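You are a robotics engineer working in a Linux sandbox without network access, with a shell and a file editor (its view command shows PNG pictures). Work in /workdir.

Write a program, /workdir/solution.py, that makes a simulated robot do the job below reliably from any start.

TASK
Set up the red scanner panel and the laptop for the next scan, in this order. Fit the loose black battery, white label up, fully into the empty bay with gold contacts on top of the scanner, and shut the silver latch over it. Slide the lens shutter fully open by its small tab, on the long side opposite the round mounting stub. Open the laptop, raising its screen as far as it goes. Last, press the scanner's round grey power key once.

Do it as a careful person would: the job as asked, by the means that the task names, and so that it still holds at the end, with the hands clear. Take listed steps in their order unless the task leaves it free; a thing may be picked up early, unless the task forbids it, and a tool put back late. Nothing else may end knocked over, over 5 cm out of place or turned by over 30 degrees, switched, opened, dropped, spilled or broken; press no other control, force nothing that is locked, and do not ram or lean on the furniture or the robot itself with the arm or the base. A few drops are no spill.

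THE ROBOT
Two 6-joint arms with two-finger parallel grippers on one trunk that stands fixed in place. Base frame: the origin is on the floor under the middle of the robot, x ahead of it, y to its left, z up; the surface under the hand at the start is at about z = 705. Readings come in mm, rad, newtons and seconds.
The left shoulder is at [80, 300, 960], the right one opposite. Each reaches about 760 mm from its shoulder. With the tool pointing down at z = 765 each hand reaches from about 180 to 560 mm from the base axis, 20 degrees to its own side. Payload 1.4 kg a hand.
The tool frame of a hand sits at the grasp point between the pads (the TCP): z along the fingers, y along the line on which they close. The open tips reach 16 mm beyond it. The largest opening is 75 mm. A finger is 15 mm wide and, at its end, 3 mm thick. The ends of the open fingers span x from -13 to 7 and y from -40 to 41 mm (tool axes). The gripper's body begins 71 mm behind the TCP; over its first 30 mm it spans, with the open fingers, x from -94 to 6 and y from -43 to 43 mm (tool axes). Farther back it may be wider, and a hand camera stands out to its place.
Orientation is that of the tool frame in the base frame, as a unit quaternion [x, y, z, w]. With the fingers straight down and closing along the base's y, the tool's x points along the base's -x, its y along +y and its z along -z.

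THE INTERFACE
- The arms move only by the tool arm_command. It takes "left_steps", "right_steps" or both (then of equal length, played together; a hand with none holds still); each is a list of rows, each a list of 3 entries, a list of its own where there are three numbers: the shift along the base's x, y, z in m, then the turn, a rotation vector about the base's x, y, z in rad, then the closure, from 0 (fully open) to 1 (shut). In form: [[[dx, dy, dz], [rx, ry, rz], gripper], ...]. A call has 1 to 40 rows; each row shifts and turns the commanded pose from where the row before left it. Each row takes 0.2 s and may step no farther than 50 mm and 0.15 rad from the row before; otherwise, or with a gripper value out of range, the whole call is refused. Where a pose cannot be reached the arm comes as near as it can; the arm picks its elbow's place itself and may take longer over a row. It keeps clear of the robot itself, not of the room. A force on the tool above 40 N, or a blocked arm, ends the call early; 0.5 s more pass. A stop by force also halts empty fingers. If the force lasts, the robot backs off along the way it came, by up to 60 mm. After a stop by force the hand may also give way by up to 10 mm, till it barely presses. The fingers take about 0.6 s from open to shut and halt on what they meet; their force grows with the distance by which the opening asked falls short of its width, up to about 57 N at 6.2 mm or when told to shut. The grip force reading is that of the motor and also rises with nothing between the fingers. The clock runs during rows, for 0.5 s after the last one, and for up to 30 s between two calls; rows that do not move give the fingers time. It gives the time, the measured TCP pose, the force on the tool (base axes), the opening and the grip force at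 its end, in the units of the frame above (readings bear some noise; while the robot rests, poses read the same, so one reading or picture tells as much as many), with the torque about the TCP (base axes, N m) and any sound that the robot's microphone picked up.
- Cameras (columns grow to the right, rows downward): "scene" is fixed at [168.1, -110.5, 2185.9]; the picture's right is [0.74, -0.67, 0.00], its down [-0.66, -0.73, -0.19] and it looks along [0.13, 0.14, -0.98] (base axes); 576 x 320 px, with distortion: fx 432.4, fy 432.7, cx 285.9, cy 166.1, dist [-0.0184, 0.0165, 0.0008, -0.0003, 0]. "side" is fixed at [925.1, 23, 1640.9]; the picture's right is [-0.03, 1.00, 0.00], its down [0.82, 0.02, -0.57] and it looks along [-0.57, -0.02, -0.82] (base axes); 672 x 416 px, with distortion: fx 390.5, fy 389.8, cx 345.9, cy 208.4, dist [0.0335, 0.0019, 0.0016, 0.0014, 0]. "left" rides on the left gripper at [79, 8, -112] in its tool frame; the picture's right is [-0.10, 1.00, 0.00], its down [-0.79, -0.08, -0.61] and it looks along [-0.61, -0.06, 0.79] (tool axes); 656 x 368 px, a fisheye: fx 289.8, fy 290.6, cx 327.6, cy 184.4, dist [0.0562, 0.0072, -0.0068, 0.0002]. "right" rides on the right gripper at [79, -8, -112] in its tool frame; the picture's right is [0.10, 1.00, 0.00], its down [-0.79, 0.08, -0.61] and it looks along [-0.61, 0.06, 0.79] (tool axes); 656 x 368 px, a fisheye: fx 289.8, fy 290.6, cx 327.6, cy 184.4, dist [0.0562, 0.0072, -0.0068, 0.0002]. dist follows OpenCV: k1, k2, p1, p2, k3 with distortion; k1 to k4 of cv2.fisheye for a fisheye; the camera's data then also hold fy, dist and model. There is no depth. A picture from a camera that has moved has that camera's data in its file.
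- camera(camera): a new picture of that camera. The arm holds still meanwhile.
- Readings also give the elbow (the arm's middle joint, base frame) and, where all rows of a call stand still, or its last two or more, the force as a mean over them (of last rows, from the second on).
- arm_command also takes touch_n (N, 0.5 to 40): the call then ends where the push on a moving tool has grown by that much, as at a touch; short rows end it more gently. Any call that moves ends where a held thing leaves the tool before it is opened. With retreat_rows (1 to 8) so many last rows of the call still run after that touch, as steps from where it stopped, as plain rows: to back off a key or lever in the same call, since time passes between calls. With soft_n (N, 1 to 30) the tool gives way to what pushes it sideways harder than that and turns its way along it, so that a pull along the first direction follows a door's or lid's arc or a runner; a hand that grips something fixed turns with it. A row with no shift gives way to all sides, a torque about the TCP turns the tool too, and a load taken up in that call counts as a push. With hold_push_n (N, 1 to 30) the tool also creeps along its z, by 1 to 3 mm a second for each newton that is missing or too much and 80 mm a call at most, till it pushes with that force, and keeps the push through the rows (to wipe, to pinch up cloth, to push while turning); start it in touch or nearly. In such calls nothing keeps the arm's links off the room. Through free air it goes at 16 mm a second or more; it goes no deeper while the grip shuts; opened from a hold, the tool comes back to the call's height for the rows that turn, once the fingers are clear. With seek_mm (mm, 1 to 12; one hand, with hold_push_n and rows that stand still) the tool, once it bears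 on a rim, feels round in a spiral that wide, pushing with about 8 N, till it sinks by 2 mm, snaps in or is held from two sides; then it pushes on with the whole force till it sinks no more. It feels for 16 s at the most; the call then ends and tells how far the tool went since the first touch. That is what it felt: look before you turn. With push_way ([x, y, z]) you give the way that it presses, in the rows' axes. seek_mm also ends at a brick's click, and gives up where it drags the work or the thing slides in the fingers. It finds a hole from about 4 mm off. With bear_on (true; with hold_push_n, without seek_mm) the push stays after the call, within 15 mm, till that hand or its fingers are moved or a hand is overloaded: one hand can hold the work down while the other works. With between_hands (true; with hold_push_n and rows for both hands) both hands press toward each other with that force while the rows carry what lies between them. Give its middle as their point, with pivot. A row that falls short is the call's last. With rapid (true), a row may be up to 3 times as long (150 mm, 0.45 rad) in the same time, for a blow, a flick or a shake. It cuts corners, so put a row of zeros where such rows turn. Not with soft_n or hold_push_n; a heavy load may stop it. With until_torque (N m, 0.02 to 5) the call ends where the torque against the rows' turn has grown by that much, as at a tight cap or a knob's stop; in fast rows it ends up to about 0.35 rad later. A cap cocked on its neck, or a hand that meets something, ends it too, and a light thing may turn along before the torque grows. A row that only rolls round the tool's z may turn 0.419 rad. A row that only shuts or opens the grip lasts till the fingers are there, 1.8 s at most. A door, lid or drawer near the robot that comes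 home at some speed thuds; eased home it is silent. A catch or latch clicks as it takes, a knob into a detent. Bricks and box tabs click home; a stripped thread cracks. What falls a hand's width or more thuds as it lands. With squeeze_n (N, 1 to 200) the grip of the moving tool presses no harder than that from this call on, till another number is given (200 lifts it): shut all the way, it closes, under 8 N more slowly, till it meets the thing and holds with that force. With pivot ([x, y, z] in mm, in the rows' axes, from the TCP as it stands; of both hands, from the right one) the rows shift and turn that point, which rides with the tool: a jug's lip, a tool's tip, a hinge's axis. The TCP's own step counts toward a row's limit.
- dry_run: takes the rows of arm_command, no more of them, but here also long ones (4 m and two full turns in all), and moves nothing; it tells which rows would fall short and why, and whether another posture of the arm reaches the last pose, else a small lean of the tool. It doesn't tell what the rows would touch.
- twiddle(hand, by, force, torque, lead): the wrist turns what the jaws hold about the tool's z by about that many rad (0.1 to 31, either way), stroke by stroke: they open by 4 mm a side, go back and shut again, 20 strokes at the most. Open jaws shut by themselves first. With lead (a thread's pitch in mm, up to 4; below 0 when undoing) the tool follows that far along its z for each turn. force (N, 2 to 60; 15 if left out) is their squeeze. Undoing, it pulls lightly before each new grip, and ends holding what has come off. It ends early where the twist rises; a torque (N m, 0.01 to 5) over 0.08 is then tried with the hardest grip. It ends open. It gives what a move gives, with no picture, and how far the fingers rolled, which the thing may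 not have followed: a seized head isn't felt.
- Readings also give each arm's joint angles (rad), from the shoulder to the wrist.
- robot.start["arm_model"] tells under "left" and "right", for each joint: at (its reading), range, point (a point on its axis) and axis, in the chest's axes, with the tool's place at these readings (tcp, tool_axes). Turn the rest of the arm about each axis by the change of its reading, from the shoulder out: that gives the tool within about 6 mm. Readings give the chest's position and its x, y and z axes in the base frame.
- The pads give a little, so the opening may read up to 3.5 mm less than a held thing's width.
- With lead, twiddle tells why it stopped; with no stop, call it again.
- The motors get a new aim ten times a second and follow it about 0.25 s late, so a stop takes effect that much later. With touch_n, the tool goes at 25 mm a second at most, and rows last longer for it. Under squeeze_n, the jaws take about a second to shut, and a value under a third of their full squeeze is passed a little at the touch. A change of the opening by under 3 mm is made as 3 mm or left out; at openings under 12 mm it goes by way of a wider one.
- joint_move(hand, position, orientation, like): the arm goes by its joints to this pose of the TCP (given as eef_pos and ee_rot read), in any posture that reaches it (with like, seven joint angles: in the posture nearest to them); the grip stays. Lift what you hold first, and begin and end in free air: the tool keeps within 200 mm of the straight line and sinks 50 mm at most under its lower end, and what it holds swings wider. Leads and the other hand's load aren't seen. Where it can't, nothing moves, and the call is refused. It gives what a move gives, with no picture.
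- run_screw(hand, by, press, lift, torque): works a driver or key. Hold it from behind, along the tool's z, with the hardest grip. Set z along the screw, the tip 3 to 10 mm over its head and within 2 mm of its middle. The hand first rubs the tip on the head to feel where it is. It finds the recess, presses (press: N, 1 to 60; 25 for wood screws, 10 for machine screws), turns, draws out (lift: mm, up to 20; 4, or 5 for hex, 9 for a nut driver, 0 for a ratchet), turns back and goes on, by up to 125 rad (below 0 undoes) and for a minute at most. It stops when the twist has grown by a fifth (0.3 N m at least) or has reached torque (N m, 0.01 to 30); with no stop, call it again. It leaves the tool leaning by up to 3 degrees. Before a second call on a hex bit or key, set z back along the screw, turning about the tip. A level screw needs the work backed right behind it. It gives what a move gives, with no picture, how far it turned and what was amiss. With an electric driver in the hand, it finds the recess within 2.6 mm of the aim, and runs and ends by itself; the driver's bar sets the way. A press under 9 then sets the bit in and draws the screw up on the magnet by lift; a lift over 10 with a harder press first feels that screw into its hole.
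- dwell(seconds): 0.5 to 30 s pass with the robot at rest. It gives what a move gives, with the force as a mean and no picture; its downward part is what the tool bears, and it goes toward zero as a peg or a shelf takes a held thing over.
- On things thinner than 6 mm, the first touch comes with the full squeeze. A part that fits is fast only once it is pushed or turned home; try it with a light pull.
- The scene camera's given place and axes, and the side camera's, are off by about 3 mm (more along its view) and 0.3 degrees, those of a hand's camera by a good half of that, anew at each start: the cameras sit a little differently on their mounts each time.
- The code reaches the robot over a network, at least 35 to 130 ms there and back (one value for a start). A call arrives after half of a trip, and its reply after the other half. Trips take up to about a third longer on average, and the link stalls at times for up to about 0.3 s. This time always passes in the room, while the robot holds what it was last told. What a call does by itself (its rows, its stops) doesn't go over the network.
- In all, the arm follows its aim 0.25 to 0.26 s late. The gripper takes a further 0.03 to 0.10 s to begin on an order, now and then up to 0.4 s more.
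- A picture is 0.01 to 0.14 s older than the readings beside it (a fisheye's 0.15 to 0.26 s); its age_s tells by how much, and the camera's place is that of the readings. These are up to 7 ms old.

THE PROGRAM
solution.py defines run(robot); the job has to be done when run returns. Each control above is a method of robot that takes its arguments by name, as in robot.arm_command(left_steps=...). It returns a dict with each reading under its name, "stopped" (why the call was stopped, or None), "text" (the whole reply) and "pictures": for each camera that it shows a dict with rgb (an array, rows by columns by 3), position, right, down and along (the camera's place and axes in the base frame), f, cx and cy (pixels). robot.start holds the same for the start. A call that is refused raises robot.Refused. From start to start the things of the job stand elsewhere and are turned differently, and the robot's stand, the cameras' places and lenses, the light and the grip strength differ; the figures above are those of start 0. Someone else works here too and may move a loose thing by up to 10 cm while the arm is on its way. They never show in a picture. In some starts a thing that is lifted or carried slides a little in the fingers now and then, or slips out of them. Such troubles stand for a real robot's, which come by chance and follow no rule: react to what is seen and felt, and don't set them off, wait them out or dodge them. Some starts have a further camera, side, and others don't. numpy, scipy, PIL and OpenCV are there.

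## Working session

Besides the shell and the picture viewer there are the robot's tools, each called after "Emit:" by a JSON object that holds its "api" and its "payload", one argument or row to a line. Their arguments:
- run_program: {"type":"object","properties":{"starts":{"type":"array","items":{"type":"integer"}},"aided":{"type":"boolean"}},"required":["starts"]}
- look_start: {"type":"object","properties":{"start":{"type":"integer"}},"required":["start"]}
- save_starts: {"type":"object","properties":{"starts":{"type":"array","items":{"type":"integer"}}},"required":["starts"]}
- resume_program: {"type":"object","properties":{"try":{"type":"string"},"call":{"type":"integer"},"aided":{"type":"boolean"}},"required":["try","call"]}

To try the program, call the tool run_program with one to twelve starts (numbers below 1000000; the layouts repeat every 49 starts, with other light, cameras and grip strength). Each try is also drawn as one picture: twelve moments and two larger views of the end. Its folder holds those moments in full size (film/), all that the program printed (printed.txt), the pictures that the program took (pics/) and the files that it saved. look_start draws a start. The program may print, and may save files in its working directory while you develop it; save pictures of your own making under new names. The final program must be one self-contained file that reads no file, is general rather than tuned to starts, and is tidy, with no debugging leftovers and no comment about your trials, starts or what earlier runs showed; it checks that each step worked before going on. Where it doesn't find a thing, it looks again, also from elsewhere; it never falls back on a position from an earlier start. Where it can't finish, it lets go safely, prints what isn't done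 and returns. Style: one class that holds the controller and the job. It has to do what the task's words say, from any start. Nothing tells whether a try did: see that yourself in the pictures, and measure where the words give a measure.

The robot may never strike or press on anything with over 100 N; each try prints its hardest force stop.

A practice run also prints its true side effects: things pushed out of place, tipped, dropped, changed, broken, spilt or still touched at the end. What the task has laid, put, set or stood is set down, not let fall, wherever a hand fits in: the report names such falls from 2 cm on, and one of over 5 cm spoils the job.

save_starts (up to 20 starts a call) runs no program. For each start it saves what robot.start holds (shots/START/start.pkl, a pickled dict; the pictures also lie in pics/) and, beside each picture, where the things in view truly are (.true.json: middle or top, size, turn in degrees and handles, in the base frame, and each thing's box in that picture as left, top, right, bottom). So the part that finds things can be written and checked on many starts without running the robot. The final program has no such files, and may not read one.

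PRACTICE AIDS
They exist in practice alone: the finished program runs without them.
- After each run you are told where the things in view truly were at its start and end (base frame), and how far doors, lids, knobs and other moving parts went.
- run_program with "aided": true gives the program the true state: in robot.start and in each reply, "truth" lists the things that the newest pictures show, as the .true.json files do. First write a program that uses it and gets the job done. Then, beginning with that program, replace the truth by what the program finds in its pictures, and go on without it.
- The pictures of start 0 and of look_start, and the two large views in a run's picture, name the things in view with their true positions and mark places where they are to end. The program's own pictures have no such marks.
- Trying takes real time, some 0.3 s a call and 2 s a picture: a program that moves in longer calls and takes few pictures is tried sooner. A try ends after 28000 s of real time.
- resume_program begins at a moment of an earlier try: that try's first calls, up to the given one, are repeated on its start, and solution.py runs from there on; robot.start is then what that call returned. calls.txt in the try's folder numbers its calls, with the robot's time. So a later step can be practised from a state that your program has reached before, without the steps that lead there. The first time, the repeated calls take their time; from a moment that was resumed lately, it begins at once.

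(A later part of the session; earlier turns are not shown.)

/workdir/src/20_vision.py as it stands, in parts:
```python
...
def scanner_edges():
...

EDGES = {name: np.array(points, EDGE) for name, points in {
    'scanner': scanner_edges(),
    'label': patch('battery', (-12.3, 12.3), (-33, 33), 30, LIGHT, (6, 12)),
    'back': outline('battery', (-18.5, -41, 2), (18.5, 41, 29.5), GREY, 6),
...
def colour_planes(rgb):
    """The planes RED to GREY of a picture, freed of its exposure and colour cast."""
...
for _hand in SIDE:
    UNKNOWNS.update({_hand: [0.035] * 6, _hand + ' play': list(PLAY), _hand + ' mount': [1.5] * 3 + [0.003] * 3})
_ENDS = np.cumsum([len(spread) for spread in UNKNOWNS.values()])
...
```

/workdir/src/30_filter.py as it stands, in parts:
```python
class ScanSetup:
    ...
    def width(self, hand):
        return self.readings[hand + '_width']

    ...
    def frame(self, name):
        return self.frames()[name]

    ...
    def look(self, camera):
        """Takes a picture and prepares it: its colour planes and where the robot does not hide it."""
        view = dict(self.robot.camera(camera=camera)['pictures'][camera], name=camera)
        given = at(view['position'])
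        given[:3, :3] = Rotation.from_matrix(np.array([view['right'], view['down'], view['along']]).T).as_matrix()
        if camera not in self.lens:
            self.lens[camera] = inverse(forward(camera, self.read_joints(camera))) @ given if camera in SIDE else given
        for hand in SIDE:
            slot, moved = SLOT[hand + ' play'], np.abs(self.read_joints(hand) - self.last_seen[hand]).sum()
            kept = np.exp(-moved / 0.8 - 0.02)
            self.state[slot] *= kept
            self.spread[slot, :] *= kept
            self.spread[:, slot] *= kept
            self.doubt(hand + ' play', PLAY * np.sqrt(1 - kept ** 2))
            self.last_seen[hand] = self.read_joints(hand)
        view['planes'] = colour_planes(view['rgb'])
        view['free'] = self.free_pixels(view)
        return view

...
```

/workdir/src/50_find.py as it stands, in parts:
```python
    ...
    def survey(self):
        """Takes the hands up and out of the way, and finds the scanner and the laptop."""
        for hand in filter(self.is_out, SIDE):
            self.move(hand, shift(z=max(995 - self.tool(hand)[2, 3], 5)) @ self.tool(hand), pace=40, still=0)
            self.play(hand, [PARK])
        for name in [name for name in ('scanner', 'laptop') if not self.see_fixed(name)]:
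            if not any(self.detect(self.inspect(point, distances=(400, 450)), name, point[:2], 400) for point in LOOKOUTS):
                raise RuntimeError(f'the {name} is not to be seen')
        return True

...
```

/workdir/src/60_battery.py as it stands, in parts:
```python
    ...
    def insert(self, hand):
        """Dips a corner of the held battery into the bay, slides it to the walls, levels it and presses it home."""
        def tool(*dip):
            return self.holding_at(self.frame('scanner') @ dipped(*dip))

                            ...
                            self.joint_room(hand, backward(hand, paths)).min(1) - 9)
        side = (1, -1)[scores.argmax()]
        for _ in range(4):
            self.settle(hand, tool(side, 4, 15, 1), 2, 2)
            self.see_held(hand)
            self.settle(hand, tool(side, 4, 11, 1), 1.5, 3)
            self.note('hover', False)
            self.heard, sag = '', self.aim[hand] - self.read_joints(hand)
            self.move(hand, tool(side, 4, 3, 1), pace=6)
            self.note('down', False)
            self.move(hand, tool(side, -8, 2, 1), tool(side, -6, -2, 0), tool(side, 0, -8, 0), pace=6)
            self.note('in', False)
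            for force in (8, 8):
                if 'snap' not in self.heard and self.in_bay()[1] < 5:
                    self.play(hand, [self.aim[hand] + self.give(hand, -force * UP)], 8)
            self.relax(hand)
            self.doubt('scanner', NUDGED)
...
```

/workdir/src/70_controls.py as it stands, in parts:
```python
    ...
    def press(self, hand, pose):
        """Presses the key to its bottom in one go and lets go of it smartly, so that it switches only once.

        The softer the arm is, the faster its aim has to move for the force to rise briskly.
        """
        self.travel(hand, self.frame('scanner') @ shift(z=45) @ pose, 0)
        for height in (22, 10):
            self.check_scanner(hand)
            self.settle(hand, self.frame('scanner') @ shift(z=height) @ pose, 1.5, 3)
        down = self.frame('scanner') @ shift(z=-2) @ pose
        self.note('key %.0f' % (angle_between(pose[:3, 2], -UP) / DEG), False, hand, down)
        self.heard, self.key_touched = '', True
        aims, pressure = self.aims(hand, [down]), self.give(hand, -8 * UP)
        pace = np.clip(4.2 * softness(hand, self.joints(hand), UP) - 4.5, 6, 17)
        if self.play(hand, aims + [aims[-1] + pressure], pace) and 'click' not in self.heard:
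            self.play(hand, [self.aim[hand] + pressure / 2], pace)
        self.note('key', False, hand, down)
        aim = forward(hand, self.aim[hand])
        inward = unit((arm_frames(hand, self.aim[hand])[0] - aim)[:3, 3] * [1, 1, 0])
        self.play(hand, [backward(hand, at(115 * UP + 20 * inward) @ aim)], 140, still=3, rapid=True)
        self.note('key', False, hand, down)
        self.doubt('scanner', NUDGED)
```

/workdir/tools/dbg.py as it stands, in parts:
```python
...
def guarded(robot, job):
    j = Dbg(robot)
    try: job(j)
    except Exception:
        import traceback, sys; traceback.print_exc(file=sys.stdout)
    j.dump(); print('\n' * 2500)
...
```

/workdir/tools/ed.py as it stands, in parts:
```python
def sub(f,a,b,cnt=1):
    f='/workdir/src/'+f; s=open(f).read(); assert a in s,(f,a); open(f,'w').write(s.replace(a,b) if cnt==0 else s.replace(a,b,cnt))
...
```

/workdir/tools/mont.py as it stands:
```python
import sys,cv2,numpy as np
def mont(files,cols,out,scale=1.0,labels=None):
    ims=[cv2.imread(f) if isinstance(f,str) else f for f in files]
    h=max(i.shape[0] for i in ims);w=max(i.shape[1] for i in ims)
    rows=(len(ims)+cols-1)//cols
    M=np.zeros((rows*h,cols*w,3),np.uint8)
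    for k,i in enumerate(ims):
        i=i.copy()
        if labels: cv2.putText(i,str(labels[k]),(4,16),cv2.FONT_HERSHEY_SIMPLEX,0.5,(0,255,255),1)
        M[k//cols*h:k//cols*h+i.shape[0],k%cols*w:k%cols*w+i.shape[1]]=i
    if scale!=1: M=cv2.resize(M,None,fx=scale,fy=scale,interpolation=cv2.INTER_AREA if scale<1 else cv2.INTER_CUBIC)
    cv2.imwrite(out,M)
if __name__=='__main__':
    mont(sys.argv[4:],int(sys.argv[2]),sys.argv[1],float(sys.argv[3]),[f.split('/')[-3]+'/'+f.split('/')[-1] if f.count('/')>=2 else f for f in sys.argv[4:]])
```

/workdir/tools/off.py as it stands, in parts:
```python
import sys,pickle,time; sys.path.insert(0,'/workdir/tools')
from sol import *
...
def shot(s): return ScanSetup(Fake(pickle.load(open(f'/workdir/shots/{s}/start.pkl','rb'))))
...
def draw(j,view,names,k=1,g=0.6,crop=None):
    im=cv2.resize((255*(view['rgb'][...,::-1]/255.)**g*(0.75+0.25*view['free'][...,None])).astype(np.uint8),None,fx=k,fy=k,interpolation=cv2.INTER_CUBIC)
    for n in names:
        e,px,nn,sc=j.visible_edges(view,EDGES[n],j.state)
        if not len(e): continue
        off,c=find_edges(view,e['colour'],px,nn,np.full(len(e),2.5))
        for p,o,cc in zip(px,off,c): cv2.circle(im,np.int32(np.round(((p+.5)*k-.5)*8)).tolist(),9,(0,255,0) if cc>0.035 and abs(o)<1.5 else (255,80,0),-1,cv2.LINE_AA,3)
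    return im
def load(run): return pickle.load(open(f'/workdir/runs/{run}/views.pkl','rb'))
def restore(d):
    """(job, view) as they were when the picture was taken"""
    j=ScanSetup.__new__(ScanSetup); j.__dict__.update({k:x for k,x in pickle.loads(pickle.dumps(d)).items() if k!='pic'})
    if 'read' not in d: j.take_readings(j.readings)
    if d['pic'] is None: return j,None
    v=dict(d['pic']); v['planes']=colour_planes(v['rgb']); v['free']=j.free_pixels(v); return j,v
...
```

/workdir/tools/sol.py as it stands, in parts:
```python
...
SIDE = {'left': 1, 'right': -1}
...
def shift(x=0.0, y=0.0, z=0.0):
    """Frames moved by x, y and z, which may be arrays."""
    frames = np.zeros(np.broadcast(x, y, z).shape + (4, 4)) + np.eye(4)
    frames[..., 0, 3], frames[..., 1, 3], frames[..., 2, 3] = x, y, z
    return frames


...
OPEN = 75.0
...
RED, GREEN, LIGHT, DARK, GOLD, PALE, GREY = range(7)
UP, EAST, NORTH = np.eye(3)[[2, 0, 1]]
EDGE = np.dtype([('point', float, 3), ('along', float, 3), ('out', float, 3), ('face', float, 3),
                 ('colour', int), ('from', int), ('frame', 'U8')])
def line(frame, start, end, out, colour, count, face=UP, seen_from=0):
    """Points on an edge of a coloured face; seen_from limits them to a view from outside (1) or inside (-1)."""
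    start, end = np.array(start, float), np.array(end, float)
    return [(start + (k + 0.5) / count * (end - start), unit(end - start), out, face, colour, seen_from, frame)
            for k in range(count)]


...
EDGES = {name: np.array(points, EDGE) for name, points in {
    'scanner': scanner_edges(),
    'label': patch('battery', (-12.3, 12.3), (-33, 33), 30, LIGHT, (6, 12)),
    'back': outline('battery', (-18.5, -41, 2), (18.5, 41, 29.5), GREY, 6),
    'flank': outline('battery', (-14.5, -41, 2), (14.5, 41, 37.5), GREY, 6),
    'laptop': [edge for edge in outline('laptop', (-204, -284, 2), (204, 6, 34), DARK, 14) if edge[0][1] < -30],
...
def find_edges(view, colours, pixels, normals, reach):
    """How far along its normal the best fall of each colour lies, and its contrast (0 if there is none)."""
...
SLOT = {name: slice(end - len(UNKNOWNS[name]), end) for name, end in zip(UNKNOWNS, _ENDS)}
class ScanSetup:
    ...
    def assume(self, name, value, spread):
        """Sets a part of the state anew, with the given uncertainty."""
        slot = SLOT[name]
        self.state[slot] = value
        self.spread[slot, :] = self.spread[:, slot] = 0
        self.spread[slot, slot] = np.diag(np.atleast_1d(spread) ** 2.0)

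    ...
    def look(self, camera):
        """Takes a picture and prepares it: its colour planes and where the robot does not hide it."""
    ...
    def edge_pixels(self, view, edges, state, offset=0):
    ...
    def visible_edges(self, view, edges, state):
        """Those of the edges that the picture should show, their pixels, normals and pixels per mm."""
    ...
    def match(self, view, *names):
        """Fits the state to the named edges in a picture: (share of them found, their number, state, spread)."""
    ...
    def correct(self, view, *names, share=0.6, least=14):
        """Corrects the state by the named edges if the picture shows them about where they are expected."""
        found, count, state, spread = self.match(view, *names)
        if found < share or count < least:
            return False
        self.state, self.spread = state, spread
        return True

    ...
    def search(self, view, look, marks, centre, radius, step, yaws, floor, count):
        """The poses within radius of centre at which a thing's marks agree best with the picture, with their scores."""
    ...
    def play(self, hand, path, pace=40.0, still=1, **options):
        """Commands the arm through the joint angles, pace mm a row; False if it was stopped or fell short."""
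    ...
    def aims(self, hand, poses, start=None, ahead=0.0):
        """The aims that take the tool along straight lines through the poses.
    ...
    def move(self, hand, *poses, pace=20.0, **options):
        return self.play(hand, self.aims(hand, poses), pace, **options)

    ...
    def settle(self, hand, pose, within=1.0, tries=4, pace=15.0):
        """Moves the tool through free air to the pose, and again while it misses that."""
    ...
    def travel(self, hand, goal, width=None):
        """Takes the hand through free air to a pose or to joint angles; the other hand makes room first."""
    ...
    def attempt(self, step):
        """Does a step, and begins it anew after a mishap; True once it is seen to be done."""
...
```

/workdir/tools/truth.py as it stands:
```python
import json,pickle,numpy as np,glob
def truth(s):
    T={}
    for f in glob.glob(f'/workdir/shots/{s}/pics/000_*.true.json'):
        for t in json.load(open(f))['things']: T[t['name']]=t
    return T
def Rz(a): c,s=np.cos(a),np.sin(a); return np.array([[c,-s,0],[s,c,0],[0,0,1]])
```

View /workdir/v/a.png

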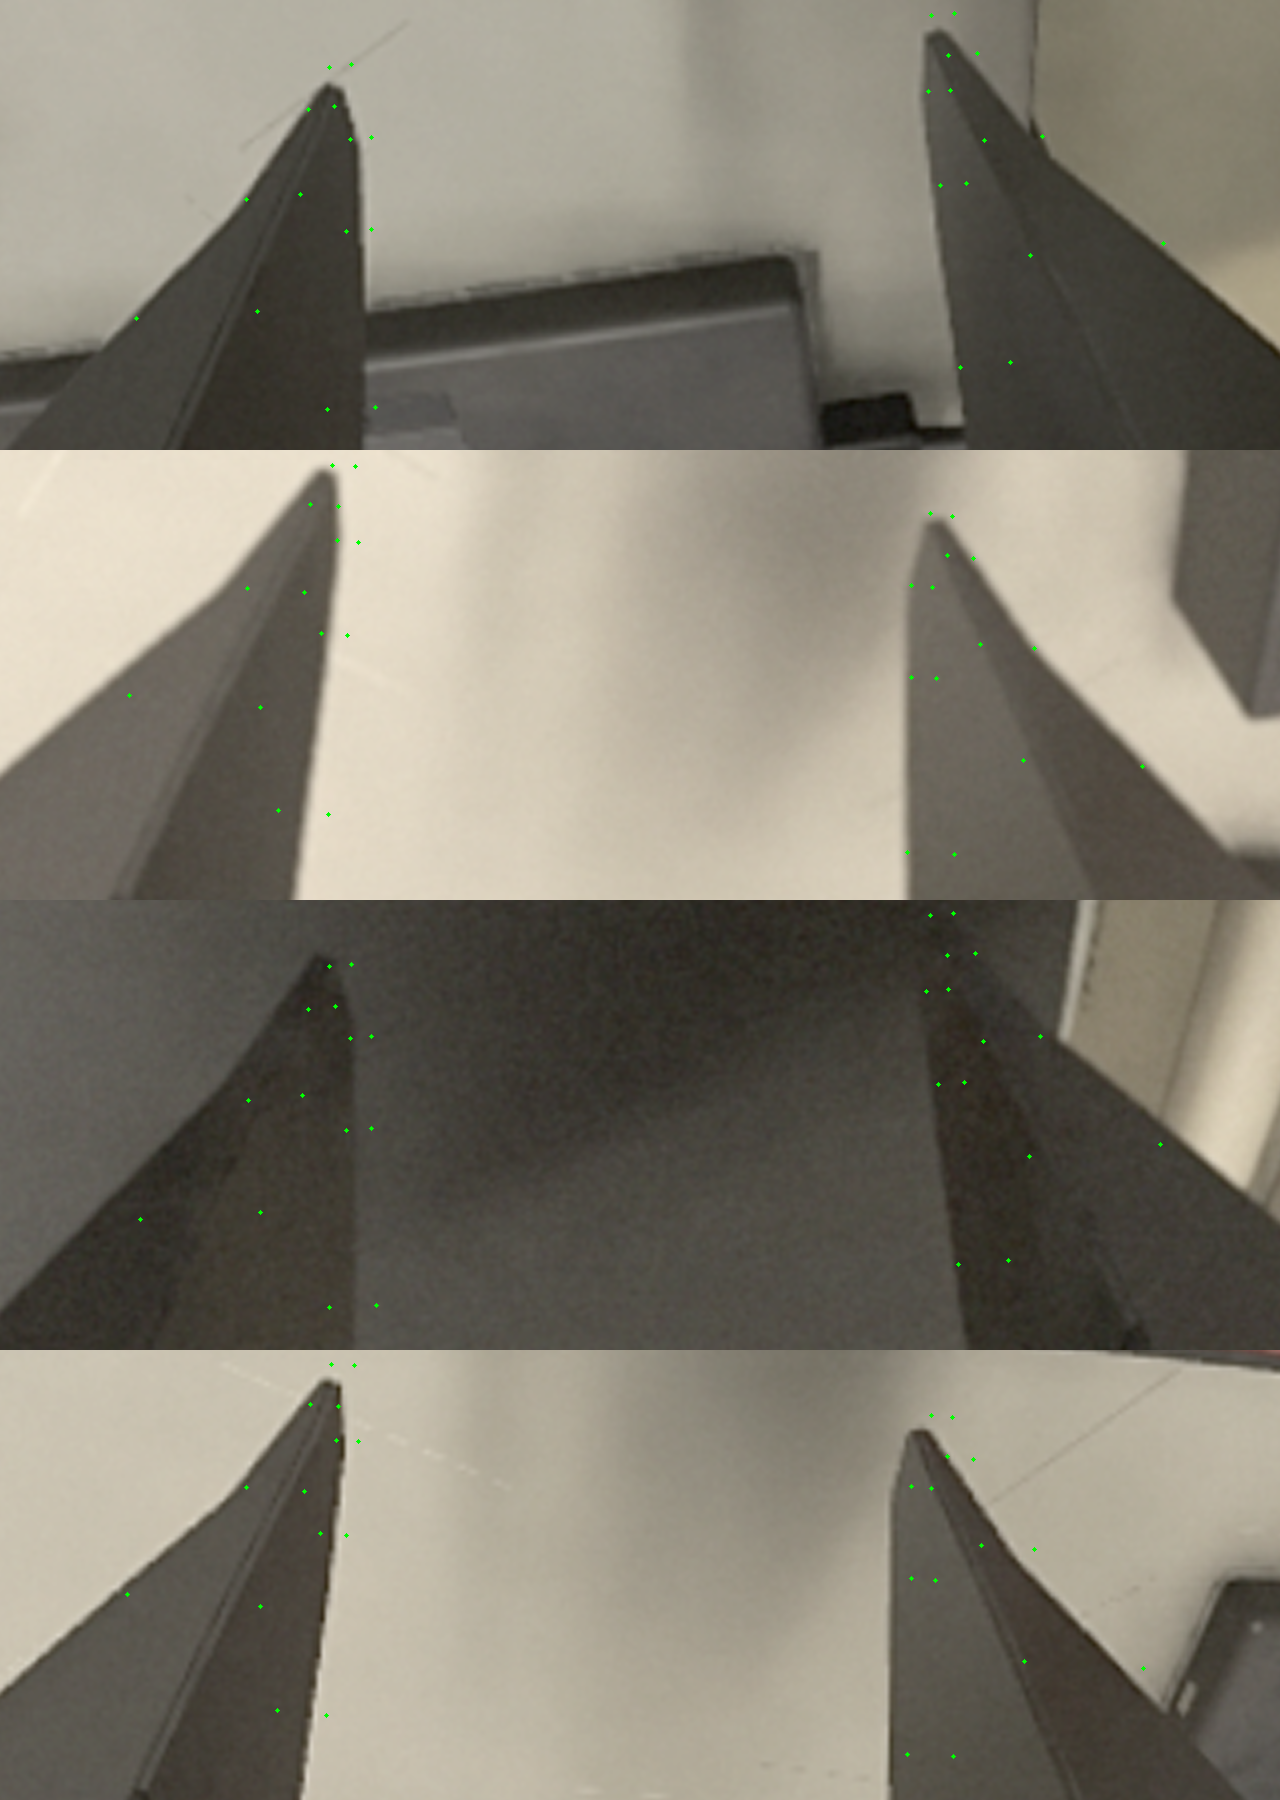

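```bash
cd /workdir && cat > tools/fingerfit.py <<'E'
from off import *
from scipy.optimize import least_squares
def model(p, hand, n=(7,9,12)):
    pts=[]
    for side in (1,-1):
        pts+=line(hand,(6.5,side*(37.5+p[0]),11),(6.5,side*(37.5+p[1]),-9),side*NORTH,DARK,n[0],EAST)
        pts+=line(hand,(6.5,side*(37.5+p[2]),-17),(6.5,side*(37.5+p[3]),-42),side*NORTH,DARK,n[1],EAST)
        pts+=line(hand,(-15,side*(37.5+p[4]),4),(-45,side*(37.5+p[5]),-29),-side*NORTH,DARK,n[2],EAST)
    return np.array(pts,EDGE)
E
tools/py <<'E'
from fingerfit import *
J=[]
for s in range(60):
    for hand in SIDE:
        j=shot(s); v=j.look(hand); v['free'][:]=1
        j.assume(hand+' mount',0,[2,2,3]+[0.003]*3)
        J.append((s,hand,j,v))
p=np.array([3,6,8,19,1,2.])
for it in range(5):
    obs=[]
    for s,hand,j,v in J:
        EDGES['f']=model(p,hand)
        share,count,state,spread=j.match(v,'f')
        if share>(0.6 if it<1 else 0.85):
            e,px,nn,sc=j.visible_edges(v,EDGES['f'],state)
            off,c=find_edges(v,e['colour'],px,nn,np.full(len(e),3.0))
            if len(e)!=len(EDGES['f']): continue
            ok=(c>0.08)&(np.abs(off)<2.2)
            # jacobians
            S=np.tile(state,(6,1)); S[:,SLOT[hand+' mount']]+=np.diag([.01]*3+[1e-5]*3)
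            Jm=((j.edge_pixels(v,e,S)-px)*nn).sum(2).T/np.array([.01]*3+[1e-5]*3)
            Jp=np.array([((j.edge_pixels(v,model(p+0.01*d,hand),state)-px)*nn).sum(1)/0.01 for d in np.eye(6)]).T
            obs.append((s,hand,Jm[ok],Jp[ok],off[ok],state[SLOT[hand+' mount']],share,np.where(ok,off,np.nan)))
    A=np.zeros((6,6)); b=np.zeros(6); Pi=np.diag(1/np.array([1.7,1.7,2.5]+[0.003]*3)**2)
    for s,hand,Jm,Jp,off,m,share,_ in obs:
        W=1/0.4**2
        H=W*Jm.T@Jm+Pi; g=W*Jm.T@off-Pi@m; C=W*Jp.T@Jm
        A+=W*Jp.T@Jp-C@np.linalg.solve(H,C.T); b+=W*Jp.T@off-C@np.linalg.solve(H,g)
    p=p+np.linalg.solve(A,b)
    M=np.array([o[5] for o in obs])
    print(it,len(obs),p.round(2),'mean',M.mean(0).round(3),'sd',M.std(0).round(3),'rms',np.sqrt(np.mean(np.concatenate([o[4] for o in obs])**2)).round(2))
for hand in SIDE:
    M=np.array([o[5] for o in obs if o[1]==hand]); print(hand,len(M),M.mean(0).round(3),M.std(0).round(3),np.abs(M).max(0).round(3))
    print(np.nanmean([o[7] for o in obs if o[1]==hand],0).round(1))
print([ (s,h) for s,h,_,_ in J if (s,h) not in [o[:2] for o in obs]])
E
```

```text
0 119 [ 3.180e+00  6.720e+00  9.450e+00  1.991e+01 -1.000e-02  1.950e+00] mean [ 0.408  1.492 -1.652 -0.     0.     0.   ] sd [1.107 1.014 1.692 0.    0.    0.   ] rms 0.5
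1 107 [ 3.230e+00  6.790e+00  9.390e+00  1.985e+01 -1.000e-02  2.000e+00] mean [ 0.474 -0.027  0.249 -0.     0.     0.   ] sd [1.085 1.049 1.799 0.    0.    0.   ] rms 0.22
2 107 [ 3.230e+00  6.790e+00  9.390e+00  1.985e+01 -1.000e-02  2.010e+00] mean [ 0.453  0.044  0.118 -0.     0.     0.   ] sd [1.08  1.048 1.825 0.    0.    0.   ] rms 0.21
3 106 [ 3.220e+00  6.780e+00  9.380e+00  1.984e+01 -1.000e-02  2.000e+00] mean [ 0.46   0.05   0.061 -0.     0.     0.   ] sd [1.083 1.053 1.806 0.    0.    0.   ] rms 0.21
4 107 [ 3.230e+00  6.790e+00  9.390e+00  1.985e+01 -1.000e-02  2.010e+00] mean [ 0.453  0.051  0.125 -0.     0.     0.   ] sd [1.08  1.048 1.825 0.    0.    0.   ] rms 0.21
left 50 [ 0.561  0.318  0.044 -0.     0.     0.   ] [1.09  0.816 1.836 0.    0.    0.   ] [3.140e+00 2.674e+00 4.387e+00 1.000e-03 1.000e-03 0.000e+00]
[ 0.   0.   0.   0.   0.   0.1  0.1  0.1  0.1  0.1  0.   0.1  0.   0.
  0.1  0.  -0.1  0.1  0.1  0.1  0.1  0.1  0.1  0.1  0.   0.   0.1  0.1
 -0.   0.  -0.  -0.  -0.  -0.  -0.  -0.  -0.  -0.1  0.1  0.1  0.1  0.1
  0.1 -0.  -0.2 -0.1  0.   0.1  0.  -0.  -0.  -0.1 -0.  -0.   0.  -0. ]
right 57 [ 0.358 -0.183  0.196  0.     0.     0.   ] [1.062 1.166 1.813 0.    0.    0.   ] [2.613e+00 3.214e+00 4.883e+00 1.000e-03 1.000e-03 1.000e-03]
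[-0.  -0.  -0.   0.  -0.   0.   0.   0.1  0.1  0.1  0.1  0.1  0.1  0.2
  0.1  0.2 -0.   0.1  0.1  0.1  0.1  0.1  0.   0.   0.   0.   0.  -0.
  0.1  0.   0.   0.   0.   0.  -0.  -0.1 -0.1 -0.1 -0.1 -0.1 -0.1 -0.2
 -0.2 -0.2 -0.2 -0.  -0.  -0.1 -0.1 -0.1 -0.1 -0.1 -0.1 -0.  -0.1 -0.1]
[(4, 'left'), (8, 'right'), (12, 'left'), (14, 'left'), (18, 'right'), (24, 'left'), (30, 'left'), (32, 'left'), (37, 'left'), (39, 'left'), (48, 'left'), (53, 'left'), (57, 'right')]
```

```bash
cd /workdir && tools/py <<'E'
from fingerfit import *
import glob,re,os
p=np.array([3.23,6.79,9.39,19.85,0,2.0]); rows=[]
for d in sorted(glob.glob('/workdir/runs/05[56]_*')+glob.glob('/workdir/runs/04[29]_*')):
    T=open(d+'/printed.txt').read()
    m=re.search(r'^key 0 ([lr]).*\n(?:  .*\n)*key [lr] t\d+ err \[([^\]]*)\]',T,re.M)
    if not m or '!!' in m[0]: continue
    hand={'l':'left','r':'right'}[m[1]]; err=np.array(m[2].split(),float)
    V=load(os.path.basename(d)); out=[]
    for x in V:
        if x['pic'] is None or x['pic']['name']!=hand or x['readings'][hand+'_width']<74.3: continue
        j,v=restore(x); v['free'][:]=1; j.assume(hand+' mount',0,[1.5,1.5,2.5]+[0.003]*3)
        EDGES['f']=model(p,hand); share,count,state,_=j.match(v,'f'); out.append((share,state[SLOT[hand+' mount']][:3]))
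    if not out: print(d,'none'); continue
    share,mount=max(out,key=lambda o:o[0])
    last=V[-1]['state'][SLOT[hand+' mount']][:3]
    dz=(j.lens[hand][:3,:3]@(mount-last))[2]
    rows.append((dz,err[2]))
    print(os.path.basename(d),hand,[round(o[0],2) for o in out],mount.round(1),'filter',last.round(1),'tool dz %.1f'%dz,'key err z',err[2])
rows=np.array(rows); print(np.corrcoef(rows.T)[0,1],np.polyfit(*rows.T,1),rows.std(0),(rows[:,1]+rows[:,0]).std(),(rows[:,1]-rows[:,0]).std())
E
```

```text
042_start248 right [np.float64(0.82)] [2.2 0.1 0.3] filter [ 0.3 -0.5  2.3] tool dz -1.9 key err z 3.4
042_start255 left [np.float64(1.0), np.float64(0.77)] [0.8 0.1 1.7] filter [0.5 0.2 0.4] tool dz 1.1 key err z 0.3
042_start257 right [np.float64(0.89)] [ 1.1  1.9 -1.2] filter [ 0.5  0.9 -0. ] tool dz -1.5 key err z 3.4
042_start265 right [np.float64(1.0)] [ 1.  -0.   0.5] filter [ 1.4  0.2 -1.1] tool dz 1.4 key err z 0.0
042_start283 right [np.float64(0.93)] [-1.1 -2.7  0.3] filter [-0.9 -1.9 -0. ] tool dz 0.8 key err z 0.4
042_start285 right [np.float64(0.88)] [-0.3  0.7 -2. ] filter [-0.7 -0.4 -1.7] tool dz -0.9 key err z 2.3
042_start293 left [np.float64(1.0), np.float64(0.75)] [0.7 1.3 0.4] filter [0.9 0.6 0.2] tool dz -0.3 key err z 1.7
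049_start299 right [np.float64(1.0)] [-0.4  1.1  0.7] filter [-0.1 -0.1 -0.3] tool dz 0.0 key err z 1.4
049_start308 left [np.float64(0.8), np.float64(0.86)] [-0.3 -0.1 -0. ] filter [-0.5  0.4 -1.3] tool dz 1.3 key err z 0.8
049_start321 right [np.float64(0.89), np.float64(0.98), np.float64(0.66), np.float64(0.89)] [-0.9  1.2  0.2] filter [-1.1  0.7 -0.9] tool dz 0.5 key err z 0.0
049_start328 right [np.float64(0.88), np.float64(0.96)] [ 0.5  0.4 -2.7] filter [ 0.   1.2 -2.9] tool dz 0.6 key err z 1.0
055_start347 left [np.float64(1.0), np.float64(0.79)] [ 2.6  1.1 -0.7] filter [1.9 1.2 0.3] tool dz -0.7 key err z 1.9
055_start349 right [np.float64(0.96)] [ 3.   0.2 -3. ] filter [ 2.3 -0.5 -1.5] tool dz -1.7 key err z 2.2
055_start352 left [np.float64(1.0), np.float64(0.79)] [ 1.  -0.7  3.3] filter [ 0.3 -0.   1.9] tool dz 1.5 key err z -1.2
055_start356 right [np.float64(0.96)] [0.1 1.3 1.9] filter [0. 1. 1.] tool dz 0.5 key err z -0.9
055_start364 right [np.float64(0.93)] [ 1.6 -1.  -3.3] filter [ 0.8 -1.  -0.6] tool dz -2.1 key err z 1.9
055_start369 left [np.float64(1.0), np.float64(0.88)] [ 2.5 -1.3 -0.3] filter [ 2.3 -0.9 -0. ] tool dz -0.0 key err z 0.8
055_start373 left [np.float64(1.0), np.float64(0.91)] [ 0.3  1.4 -0.1] filter [0.4 0.9 0.2] tool dz -0.5 key err z 2.2
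055_start375 left [np.float64(0.86), np.float64(0.93)] [-1.8 -0.7 -0.6] filter [-1.6 -0.5 -0.5] tool dz -0.0 key err z 1.1
055_start380 left [np.float64(1.0), np.float64(0.98)] [-0.8  0.9  1.2] filter [-0.4  1.4  0. ] tool dz 1.3 key err z 0.7
055_start389 left [np.float64(1.0), np.float64(0.91)] [-1.1 -0.8 -1.1] filter [-1.  -0.1 -1.4] tool dz 0.7 key err z -0.6
056_start393 right [np.float64(0.96)] [-1.3  0.2 -5.6] filter [-1. -1. -2.] tool dz -3.6 key err z 4.3
056_start399 right [np.float64(1.0)] [ 2.7 -0.  -0.4] filter [ 2.1 -0.7 -0.9] tool dz -0.0 key err z 1.1
056_start407 left [np.float64(1.0), np.float64(0.93)] [-1.2 -0.5 -0.3] filter [-1.5 -0.7 -0.7] tool dz 0.2 key err z -2.1
056_start415 right [np.float64(0.96)] [-0.2  1.3  1. ] filter [-0.4  0.7 -0.6] tool dz 0.9 key err z -0.3
056_start420 right [np.float64(1.0)] [-1.2 -0.6 -0.9] filter [-1.1 -0.9 -0.9] tool dz -0.2 key err z 0.5
056_start433 right [np.float64(0.73)] [-0.5  0.1 -0.5] filter [-0.5 -0.2 -1.2] tool dz 0.4 key err z 0.8
056_start434 right [np.float64(1.0)] [-0.6  0.2  0.6] filter [-0.3 -0.4 -0.7] tool dz 0.7 key err z 0.8
056_start435 right [np.float64(0.64)] [ 0.3 -0.4  4.3] filter [0.2 0.1 4.8] tool dz -0.1 key err z -0.1
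056_start436 right [np.float64(1.0)] [ 1.5 -0.4  3. ] filter [ 0.1  0.1 -0.6] tool dz 3.1 key err z -2.5
056_start437 left [np.float64(1.0), np.float64(0.75)] [ 1.4 -2.3  1.3] filter [ 1.7 -1.4  0.4] tool dz 1.3 key err z -1.9
-0.8328652341198403 [-1.00688151  0.8407713 ] [1.28606529 1.55477178] 0.8605741212818422 2.7206562862232393
```

```bash
cd /workdir && tools/pr 056_start407 170 | sed -n '1,/Mishap/p' | grep -n "see\|bay" | head -40; tools/py <<'E'
from off import *
V=load('056_start407'); ims=[]
for i in (11,12,13,15):
    j,v=restore(V[i]); j2,_=restore(V[i+1]); 
    print(i,v['name'],j.readings['t'])
    j.correct(v,'label',share=0.8); j.correct(v,'scanner')
    ims.append(draw(j,v,['scanner','label'],k=2)[100:620,250:1100])
cv2.imwrite('/workdir/v/a.png',np.vstack([np.hstack(ims[:2]),np.hstack(ims[2:])]))
E
```

```text
3:  see 6 left ('scanner',) 0.00 0 False
5:  see 7 left ('scanner',) 0.99 124 True
6:  see 8 left ('scanner',) 1.00 61 True
7:  see 8 left ('label',) 1.00 36 True
8:  see 9 left ('scanner',) 1.00 33 True
9:  see 9 left ('label',) 1.00 36 True
10:  see 10 left ('label',) 1.00 36 True
11:  see 10 left ('scanner',) 0.97 35 True
12:  see 11 left ('label',) 1.00 36 True
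13:  see 11 left ('scanner',) 1.00 38 True
14:  see 12 left ('label',) 1.00 36 True
15:  see 12 left ('scanner',) 0.97 31 True
16:hover in bay [ 2.7  4.3 15.   4.  -6.8 -0.3]
17:down in bay [ 3.9  1.9  9.3  3.6 -6.9 -0.2]
18:in in bay [ 3.1 -6.1  8.7 -3.4 -0.3 -0.1]
19:  see 13 left ('label',) 1.00 36 True
20:  see 13 left ('scanner',) 1.00 34 True
21:end in bay [ 5.8 -5.3 11.  -3.5 -0.5 -0. ]
22:  see 14 left ('label',) 1.00 36 True
23:  see 14 left ('scanner',) 1.00 31 True
24:hover in bay [ 5.   3.9 15.4  4.  -7.2 -0.2]
25:down in bay [ 4.1  2.8  9.1  3.6 -7.1 -0.3]
26:in in bay [ 2.8 -5.   8.4 -2.8 -0.4 -0.3]
27:  see 15 left ('label',) 1.00 36 True
28:  see 15 left ('scanner',) 1.00 34 True
29:end in bay [ 5.5 -4.  10.6 -2.8 -1.  -0.4]
30:  see 16 left ('label',) 1.00 36 True
31:  see 16 left ('scanner',) 0.97 33 True
32:hover in bay [ 4.7  4.2 15.1  4.  -7.4 -0.1]
33:down in bay [ 3.4  3.   8.5  3.6 -7.  -0.3]
34:in in bay [ 3.1 -4.6  8.  -2.8 -0.5 -0. ]
35:  see 17 left ('label',) 1.00 36 True
36:  see 17 left ('scanner',) 1.00 34 True
37:end in bay [ 5.2 -3.9 10.3 -2.9 -1.1 -0. ]
38:  see 18 left ('label',) 1.00 36 True
39:  see 18 left ('scanner',) 1.00 32 True
40:hover in bay [ 3.3  4.3 14.5  4.3 -7.  -0.5]
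41:down in bay [ 5.2  4.4  8.9  4.  -7.1 -0. ]
42:in in bay [ 4.3 -4.4  8.1 -2.9 -1.  -0.1]
43:  see 19 left ('label',) 1.00 36 True
11 left 35.4
12 left 37.7
13 left 44.3
15 left 56.3
```

View /workdir/v/a.png

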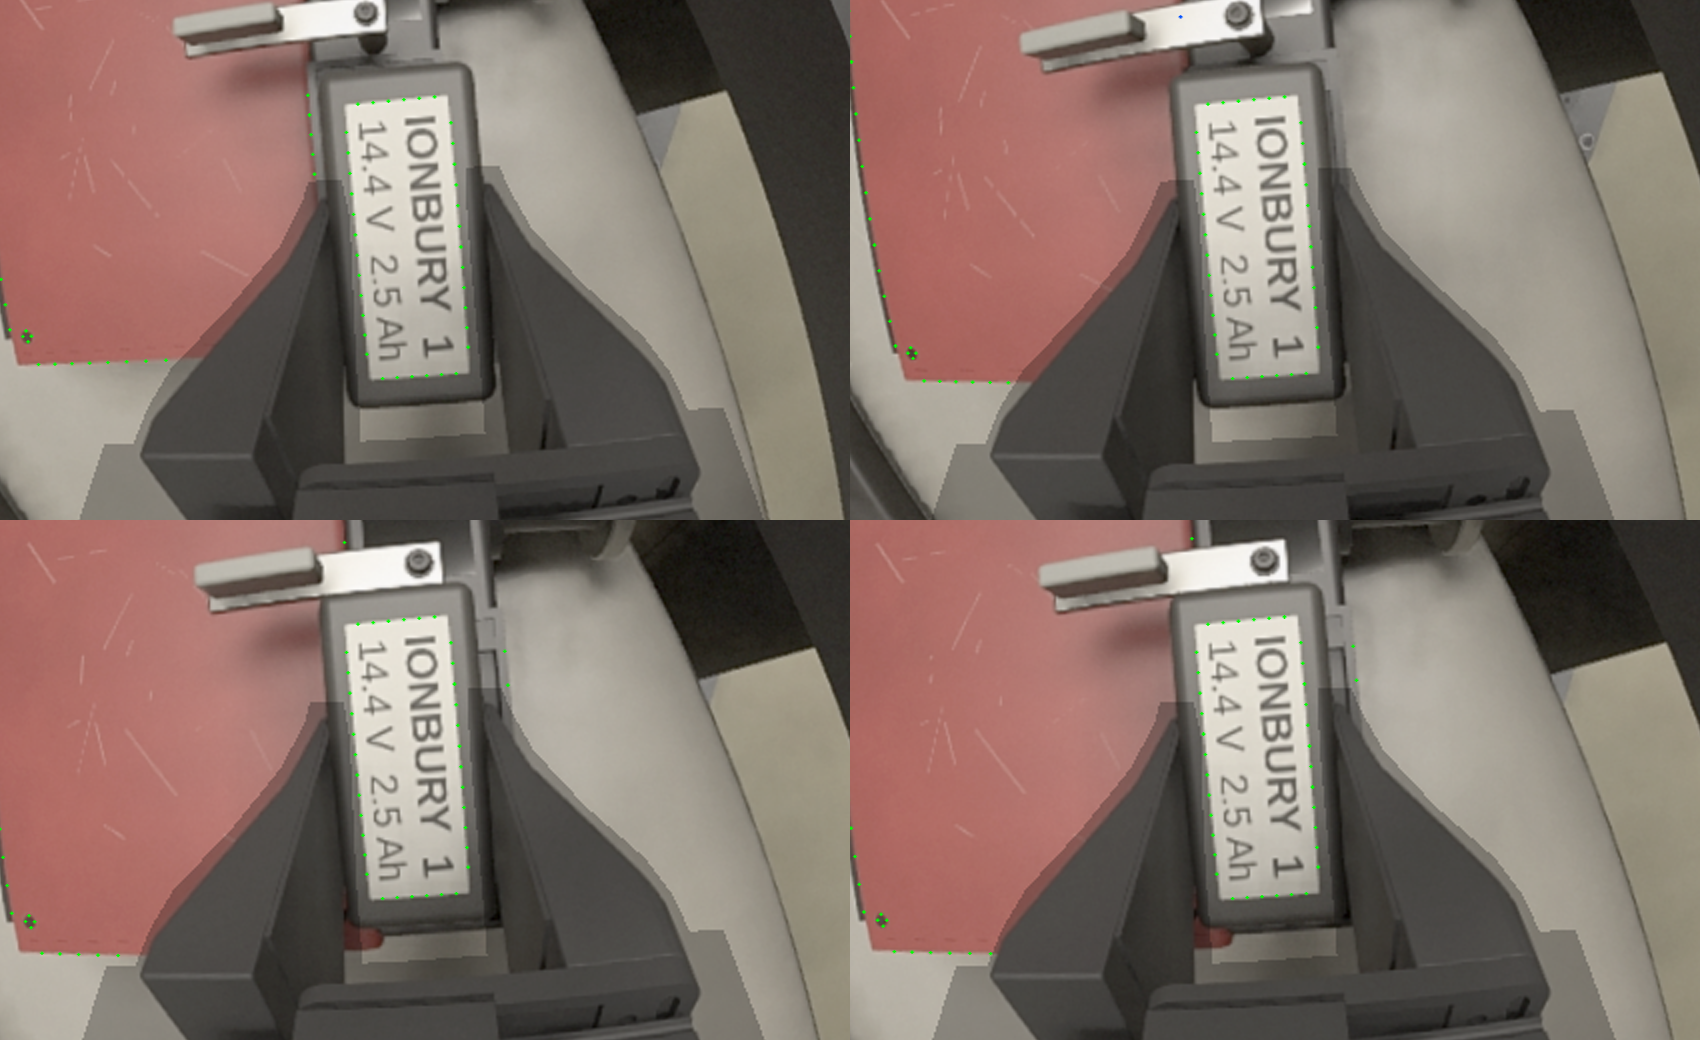

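```bash
cd /workdir && python3 - <<'E'
import glob,re,os
import numpy as np
for d in sorted(glob.glob('runs/05[56]_*')+glob.glob('runs/04[29]_*')):
    T=open(d+'/printed.txt').read()
    T=T.split('DONE fit')[0]
    for blk in re.split(r'^pick ',T,flags=re.M)[1:]:
        if 'hover in bay' not in blk: continue
        head=' '.join(blk.split('[')[0].split()[1:])
        out=[]
        for tr in blk.split('hover in bay')[1:]:
            g=lambda k:(lambda m: np.array(m[1].split(),float) if m else np.full(6,np.nan))(re.search('^'+k+r' in bay \[([^\]]*)\]',tr,re.M))
            dn,i,e=g('down'),g('in'),g('end')
            out.append('%s dn %s in %s end %s'%('OK' if 'snap' in tr else '--',dn[:3],i[:3],e[:3]))
        print(os.path.basename(d)[:3]+d[-4:],head,len(out),out[0].replace('  ',' '), '| last' + out[-1].replace('  ',' ') if len(out)>1 else '')
E
```

```text
042t248 pitch 10 1 OK dn [-5.2 3.6 11. ] in [ 1.  3.4 -0.7] end [-0.3 2.9 -0.1] 
042t255 pitch 10 2 -- dn [5.2 2.7 9.8] in [ 3.9 -0.  8.4] end [ 4.2 -1.4 9.6] | lastOK dn [3.1 4.8 9.9] in [-0.2 -0.  2.1] end [-0.6 -0.  2.5]
042t257 pitch 0 1 OK dn [ 3.  1.7 11.2] in [-0.2 -1.4 2.3] end [-0.8 -0.3 3. ] 
042t262 pitch 0 2 -- dn [-4.2 4.9 10.9] in [ 3.3 -3.4 5.6] end [ 3.7 -4.4 6.9] | lastOK dn [-4.6 2.9 8.6] in [-0.9 -0.2 0.3] end [-0.6 -0.9 -0.2]
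042t265 pitch -10 2 -- dn [4. 3.1 8.2] in [2.7 1.2 7. ] end [5.4 2.2 7.3] | lastOK dn [2.1 2.7 8.5] in [-2.5 3.9 -0.7] end [-0.4 3.3 -0.7]
042t269 pitch -30 1 OK dn [-4.3 4.3 9.3] in [-0.9 -0.9 1.9] end [-1.8 -1.1 4.1] 
042t269 pitch 0 1 OK dn [4.6 5.9 7.7] in [ 0.3 -2.3 0.2] end [-0.5 -3.5 0.2] 
042t269 pitch 10 1 OK dn [3.4 2.1 8.2] in [ 1.3 -2.7 -0.7] end [-0.4 -3.1 -0.6] 
042t283 pitch -30 1 OK dn [3.8 3.3 7.6] in [-1.  0.4 -0.5] end [-0.4 0.8 0.8] 
042t285 pitch -10 1 OK dn [4.9 5.7 8.1] in [-0.7 0.8 0.6] end [-0.2 1.5 0.7] 
042t293 pitch 0 1 OK dn [2.2 5.7 9.6] in [ 0.4 3.1 -0.1] end [-0.3 2.4 0.7] 
049t295 right pitch 0 1 -- dn [4.3 3.1 7.8] in [ 0.8 -3.2 0. ] end [-0.6 -1.9 -0.4] 
049t295 right pitch 0 1 OK dn [-4.9 5.8 7. ] in [ 0.5 -1.9 -0.6] end [-0.3 -1.6 -0.6] 
049t299 right pitch -10 1 OK dn [3.7 4.4 8.6] in [0.6 0.6 0.7] end [0.2 2.8 1. ] 
049t302 right pitch 0 2 -- dn [ 3.5 2.9 10.8] in [-2.8 -4.  5.9] end [-5.3 -4.5 5.7] | lastOK dn [5. 2.6 7. ] in [ 1. -3.1 0.3] end [-0.1 -1.8 -1.5]
049t308 left pitch 20 1 OK dn [ 3.3 6.1 11.7] in [-0.3 1.6 -0.2] end [-0.5 2.2 1. ] 
049t312 right pitch 0 1 OK dn [-3.6 2.6 8. ] in [-1.3 -0.9 1.7] end [-0.8 -3.7 0.7] 
049t321 right pitch 20 1 OK dn [ 6.2 4. 11.3] in [ 0.6 -0.2 -0.6] end [-0.1 1.5 0.8] 
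049t323 right pitch 40 1 OK dn [-3.8 4.3 8.7] in [-0.9 -0.1 0.2] end [-1. -0.6 2.1] 
049t327 left pitch 0 1 OK dn [2. 1.3 6.4] in [-0.7 -2.6 0.6] end [-0.7 -4.  1.2] 
049t328 right pitch 0 1 OK dn [-3.7 5.1 7.7] in [-0.3 -1.8 -0.2] end [-0.6 -4.1 -0.5] 
049t330 right pitch -30 1 OK dn [-4.2 3.  8.9] in [-0.1 1.5 0.6] end [-0.2 1.5 0.9] 
049t333 left pitch -20 4 -- dn [ 1.7 2.3 10.6] in [-3.2 -1.  6.2] end [-1.4 -0.  6. ] | lastOK dn [ 1.1 2. 13.5] in [-1.7 -0.2 5.2] end [-0.4 0.5 4.7]
049t341 right pitch 30 1 OK dn [-6.7 1.7 15.9] in [-1.3 -0.1 -1.2] end [-0.7 -0.9 -0. ] 
055t347 right pitch -10 1 OK dn [3. 3.1 7.7] in [-2.8 3.4 -0.7] end [-0.3 3.3 -0.5] 
055t349 left pitch 10 1 OK dn [ 4.4 2.6 10.3] in [ 0. -1.  3.1] end [-1.1 0.2 3.6] 
055t352 right pitch -10 1 OK dn [5. 4.5 6.6] in [-2.5 3.2 -3.7] end [-0.4 2.8 -2.7] 
055t356 right pitch -10 1 OK dn [3.9 1.4 7.6] in [ 0.8 -2.8 1.2] end [ 0.1 -1.2 -0.8] 
055t362 left pitch 0 1 OK dn [2.6 2.8 9.1] in [-1.2 -3.  1. ] end [-1.1 -3.7 2.4] 
055t364 left pitch 0 1 OK dn [3.4 4.1 9.9] in [-4. -0.8 1.5] end [-0.9 -2.7 3.3] 
055t369 right pitch -10 1 OK dn [2.1 4.9 8.5] in [-3.  5.1 -1.8] end [-0.5 3.9 -2. ] 
055t373 left pitch 20 1 OK dn [4.8 4.1 9.8] in [-0.8 2.7 -0.6] end [-0.2 3.3 0.5] 
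055t374 right pitch -10 1 OK dn [3.6 4. 7.9] in [-2.9 2.8 -2.2] end [-0.6 3.6 -1.9] 
055t375 left pitch 20 3 -- dn [ 3.3 6.6 12.2] in [0. 2. 4.2] end [-0.3 2.9 2.7] | lastOK dn [3.6 5. 9.1] in [ 0.3 4.5 -0.5] end [-0.5 5.6 0.8]
055t380 right pitch 0 1 OK dn [3.6 2.6 7.7] in [-0.8 -3.  0.4] end [-0.5 -1. -0. ] 
055t389 right pitch 0 1 OK dn [4. 3.3 8.5] in [-2.9 -0.6 1.3] end [-0.6 0.1 1.1] 
056t393 right pitch 0 4 -- dn [3.9 3.9 6.7] in [ 0.2 -3.9 0.2] end [-1.5 -4.3 0.9] | last-- dn [3.5 1.7 7.7] in [ 0.8 -6.3 0.3] end [-1.6 -6.6 1.2]
056t393 right pitch 0 1 OK dn [-4.5 4.3 7.3] in [ 0.4 -3.3 1.3] end [-0.3 -2.4 -0.2] 
056t399 right pitch 0 1 OK dn [2.3 2.4 6.7] in [ 0.6 0.4 -0.6] end [-0.2 1.8 0.3] 
056t407 left pitch -30 4 -- dn [3.9 1.9 9.3] in [ 3.1 -6.1 8.7] end [ 5.8 -5.3 11. ] | last-- dn [5.2 4.4 8.9] in [ 4.3 -4.4 8.1] end [ 6.2 -3.8 10.4]
056t407 right pitch 0 1 OK dn [3.5 2.2 6.4] in [-0.2 0.6 -0.9] end [-0.3 2.8 0.1] 
056t408 left pitch 0 1 OK dn [1.7 3.2 8.9] in [-2.6 1.6 1.2] end [-0.6 1.1 0.6] 
056t415 left pitch -10 2 -- dn [5.3 4.2 9.7] in [ 1.2 -2.3 6.4] end [ 4.2 -2.5 7.8] | lastOK dn [5.7 5.1 8.1] in [-1.4 1.9 -0.7] end [-0.2 2.4 0.2]
056t420 right pitch 10 1 OK dn [3.3 3.8 7.4] in [-0.3 3.2 -1.2] end [-0.4 3.7 0. ] 
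056t427 left pitch -20 3 -- dn [2.3 3.8 7.5] in [ 2.1 -4.3 8.8] end [ 3. -3.9 9.6] | lastOK dn [3.1 3.5 7.8] in [-1.1 1.1 0.4] end [-0.4 1.4 1. ]
056t433 right pitch 0 1 OK dn [ 3.8 5.5 10.6] in [-1.5 -0.3 2.9] end [-1.1 1.4 3. ] 
056t434 right pitch 10 1 OK dn [3. 3.4 7.5] in [ 0.4 2.2 -0.1] end [-0.2 2.9 0.8] 
056t435 left pitch -20 1 OK dn [4. 4. 8.4] in [-0.8 2. -0.3] end [-0.3 2.2 0.4] 
056t436 left pitch -10 3 -- dn [ 4.8 1.9 10.9] in [ 4.4 0.1 10.5] end [ 5.4 0.4 11.4] | lastOK dn [3.8 3. 9.1] in [-0.2 1.9 1.2] end [-0.3 1.9 1.2]
056t437 left pitch 0 1 OK dn [5.1 2.6 9. ] in [-1.2 1.2 -1.2] end [-0.6 2. -0.6] 
```

```bash
cd /workdir && python3 - <<'E'
import sys; sys.path.insert(0,'/workdir/tools')
from ed import *
sub('20_vision.py', '''EDGES = {name: np.array(points, EDGE) for name, points in {
    'scanner': scanner_edges(),
''', '''def finger_edges(hand):
    """The outline of the open fingers as the hand's own camera sees it."""
    stretches = (((6.5, 40.7, 11), (6.5, 44.3, -9), NORTH, 7), ((6.5, 46.9, -17), (6.5, 57.35, -42), NORTH, 9),
                 ((-15, 37.5, 4), (-45, 39.5, -29), -NORTH, 12))
    return [point for mirror in np.array([[1, 1, 1], [1, -1, 1]]) for start, end, out, count in stretches
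            for point in line(hand, mirror * start, mirror * end, mirror * out, DARK, count, EAST)]


EDGES = {name: np.array(points, EDGE) for name, points in {
    **{hand: finger_edges(hand) for hand in SIDE},
    'scanner': scanner_edges(),
''')
sub('20_vision.py', "_hand + ' mount': [1.5] * 3 + [0.003] * 3})", "_hand + ' mount': [1.3, 1.3, 2.2] + [0.003] * 3})")
sub('30_filter.py', '''        """Takes a picture and prepares it: its colour planes and where the robot does not hide it."""''',
'''        """Takes a picture and prepares it: its colour planes and where the robot does not hide it.

        Open fingers in a hand's own picture tell how its camera sits on the mount.
        """''')
sub('30_filter.py', '''        view['planes'] = colour_planes(view['rgb'])
''', '''        view['planes'], view['free'] = colour_planes(view['rgb']), np.ones(view['rgb'].shape[:2], np.float32)
        if camera in SIDE and self.width(camera) > OPEN - 0.7:
            self.correct(view, camera, share=0.75)
''')
sub('50_find.py', '''        for hand in filter(self.is_out, SIDE):
            self.move(hand, shift(z=max(995''', '''        for hand in filter(self.is_out, SIDE):
            self.look(hand)
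            self.move(hand, shift(z=max(995''')
sub('60_battery.py', "self.move(hand, tool(side, 4, 3, 1), pace=6)", "self.settle(hand, tool(side, 4, 1.5, 1), 2.5, 2, pace=6)")
sub('70_controls.py', '''        self.travel(hand, self.frame('scanner') @ shift(z=45) @ pose, 0)
        for height in (22, 10):
''', '''        self.travel(hand, self.frame('scanner') @ shift(z=45) @ pose, 0)
        self.heard, self.key_touched = '', True
        for height in (22, 10):
''')
sub('70_controls.py', '''        self.heard, self.key_touched = '', True
        aims, pressure''', '''        aims, pressure''')
sub('70_controls.py', '''        if self.play(hand, aims + [aims[-1] + pressure], pace) and 'click' not in self.heard:
            self.play(hand, [self.aim[hand] + pressure / 2], pace)
''', '''        for stroke in (aims + [aims[-1] + pressure], [aims[-1] + 1.5 * pressure]):
            if 'click' in self.heard or not self.play(hand, stroke, pace):
                break
''')
E
cat > exp/e24.py <<'E'
def run(robot): guarded(robot, job)
def job(j):
    j.attempt(j.survey); print('RESULT', j.attempt(j.fit_battery))
    for h in SIDE: print('mount', h, j.state[SLOT[h + ' mount']][:3].round(1), np.sqrt(np.diag(j.spread))[SLOT[h + ' mount']][:3].round(2))
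E
tools/build.sh exp/e24.py
```

```text
(no output)
```

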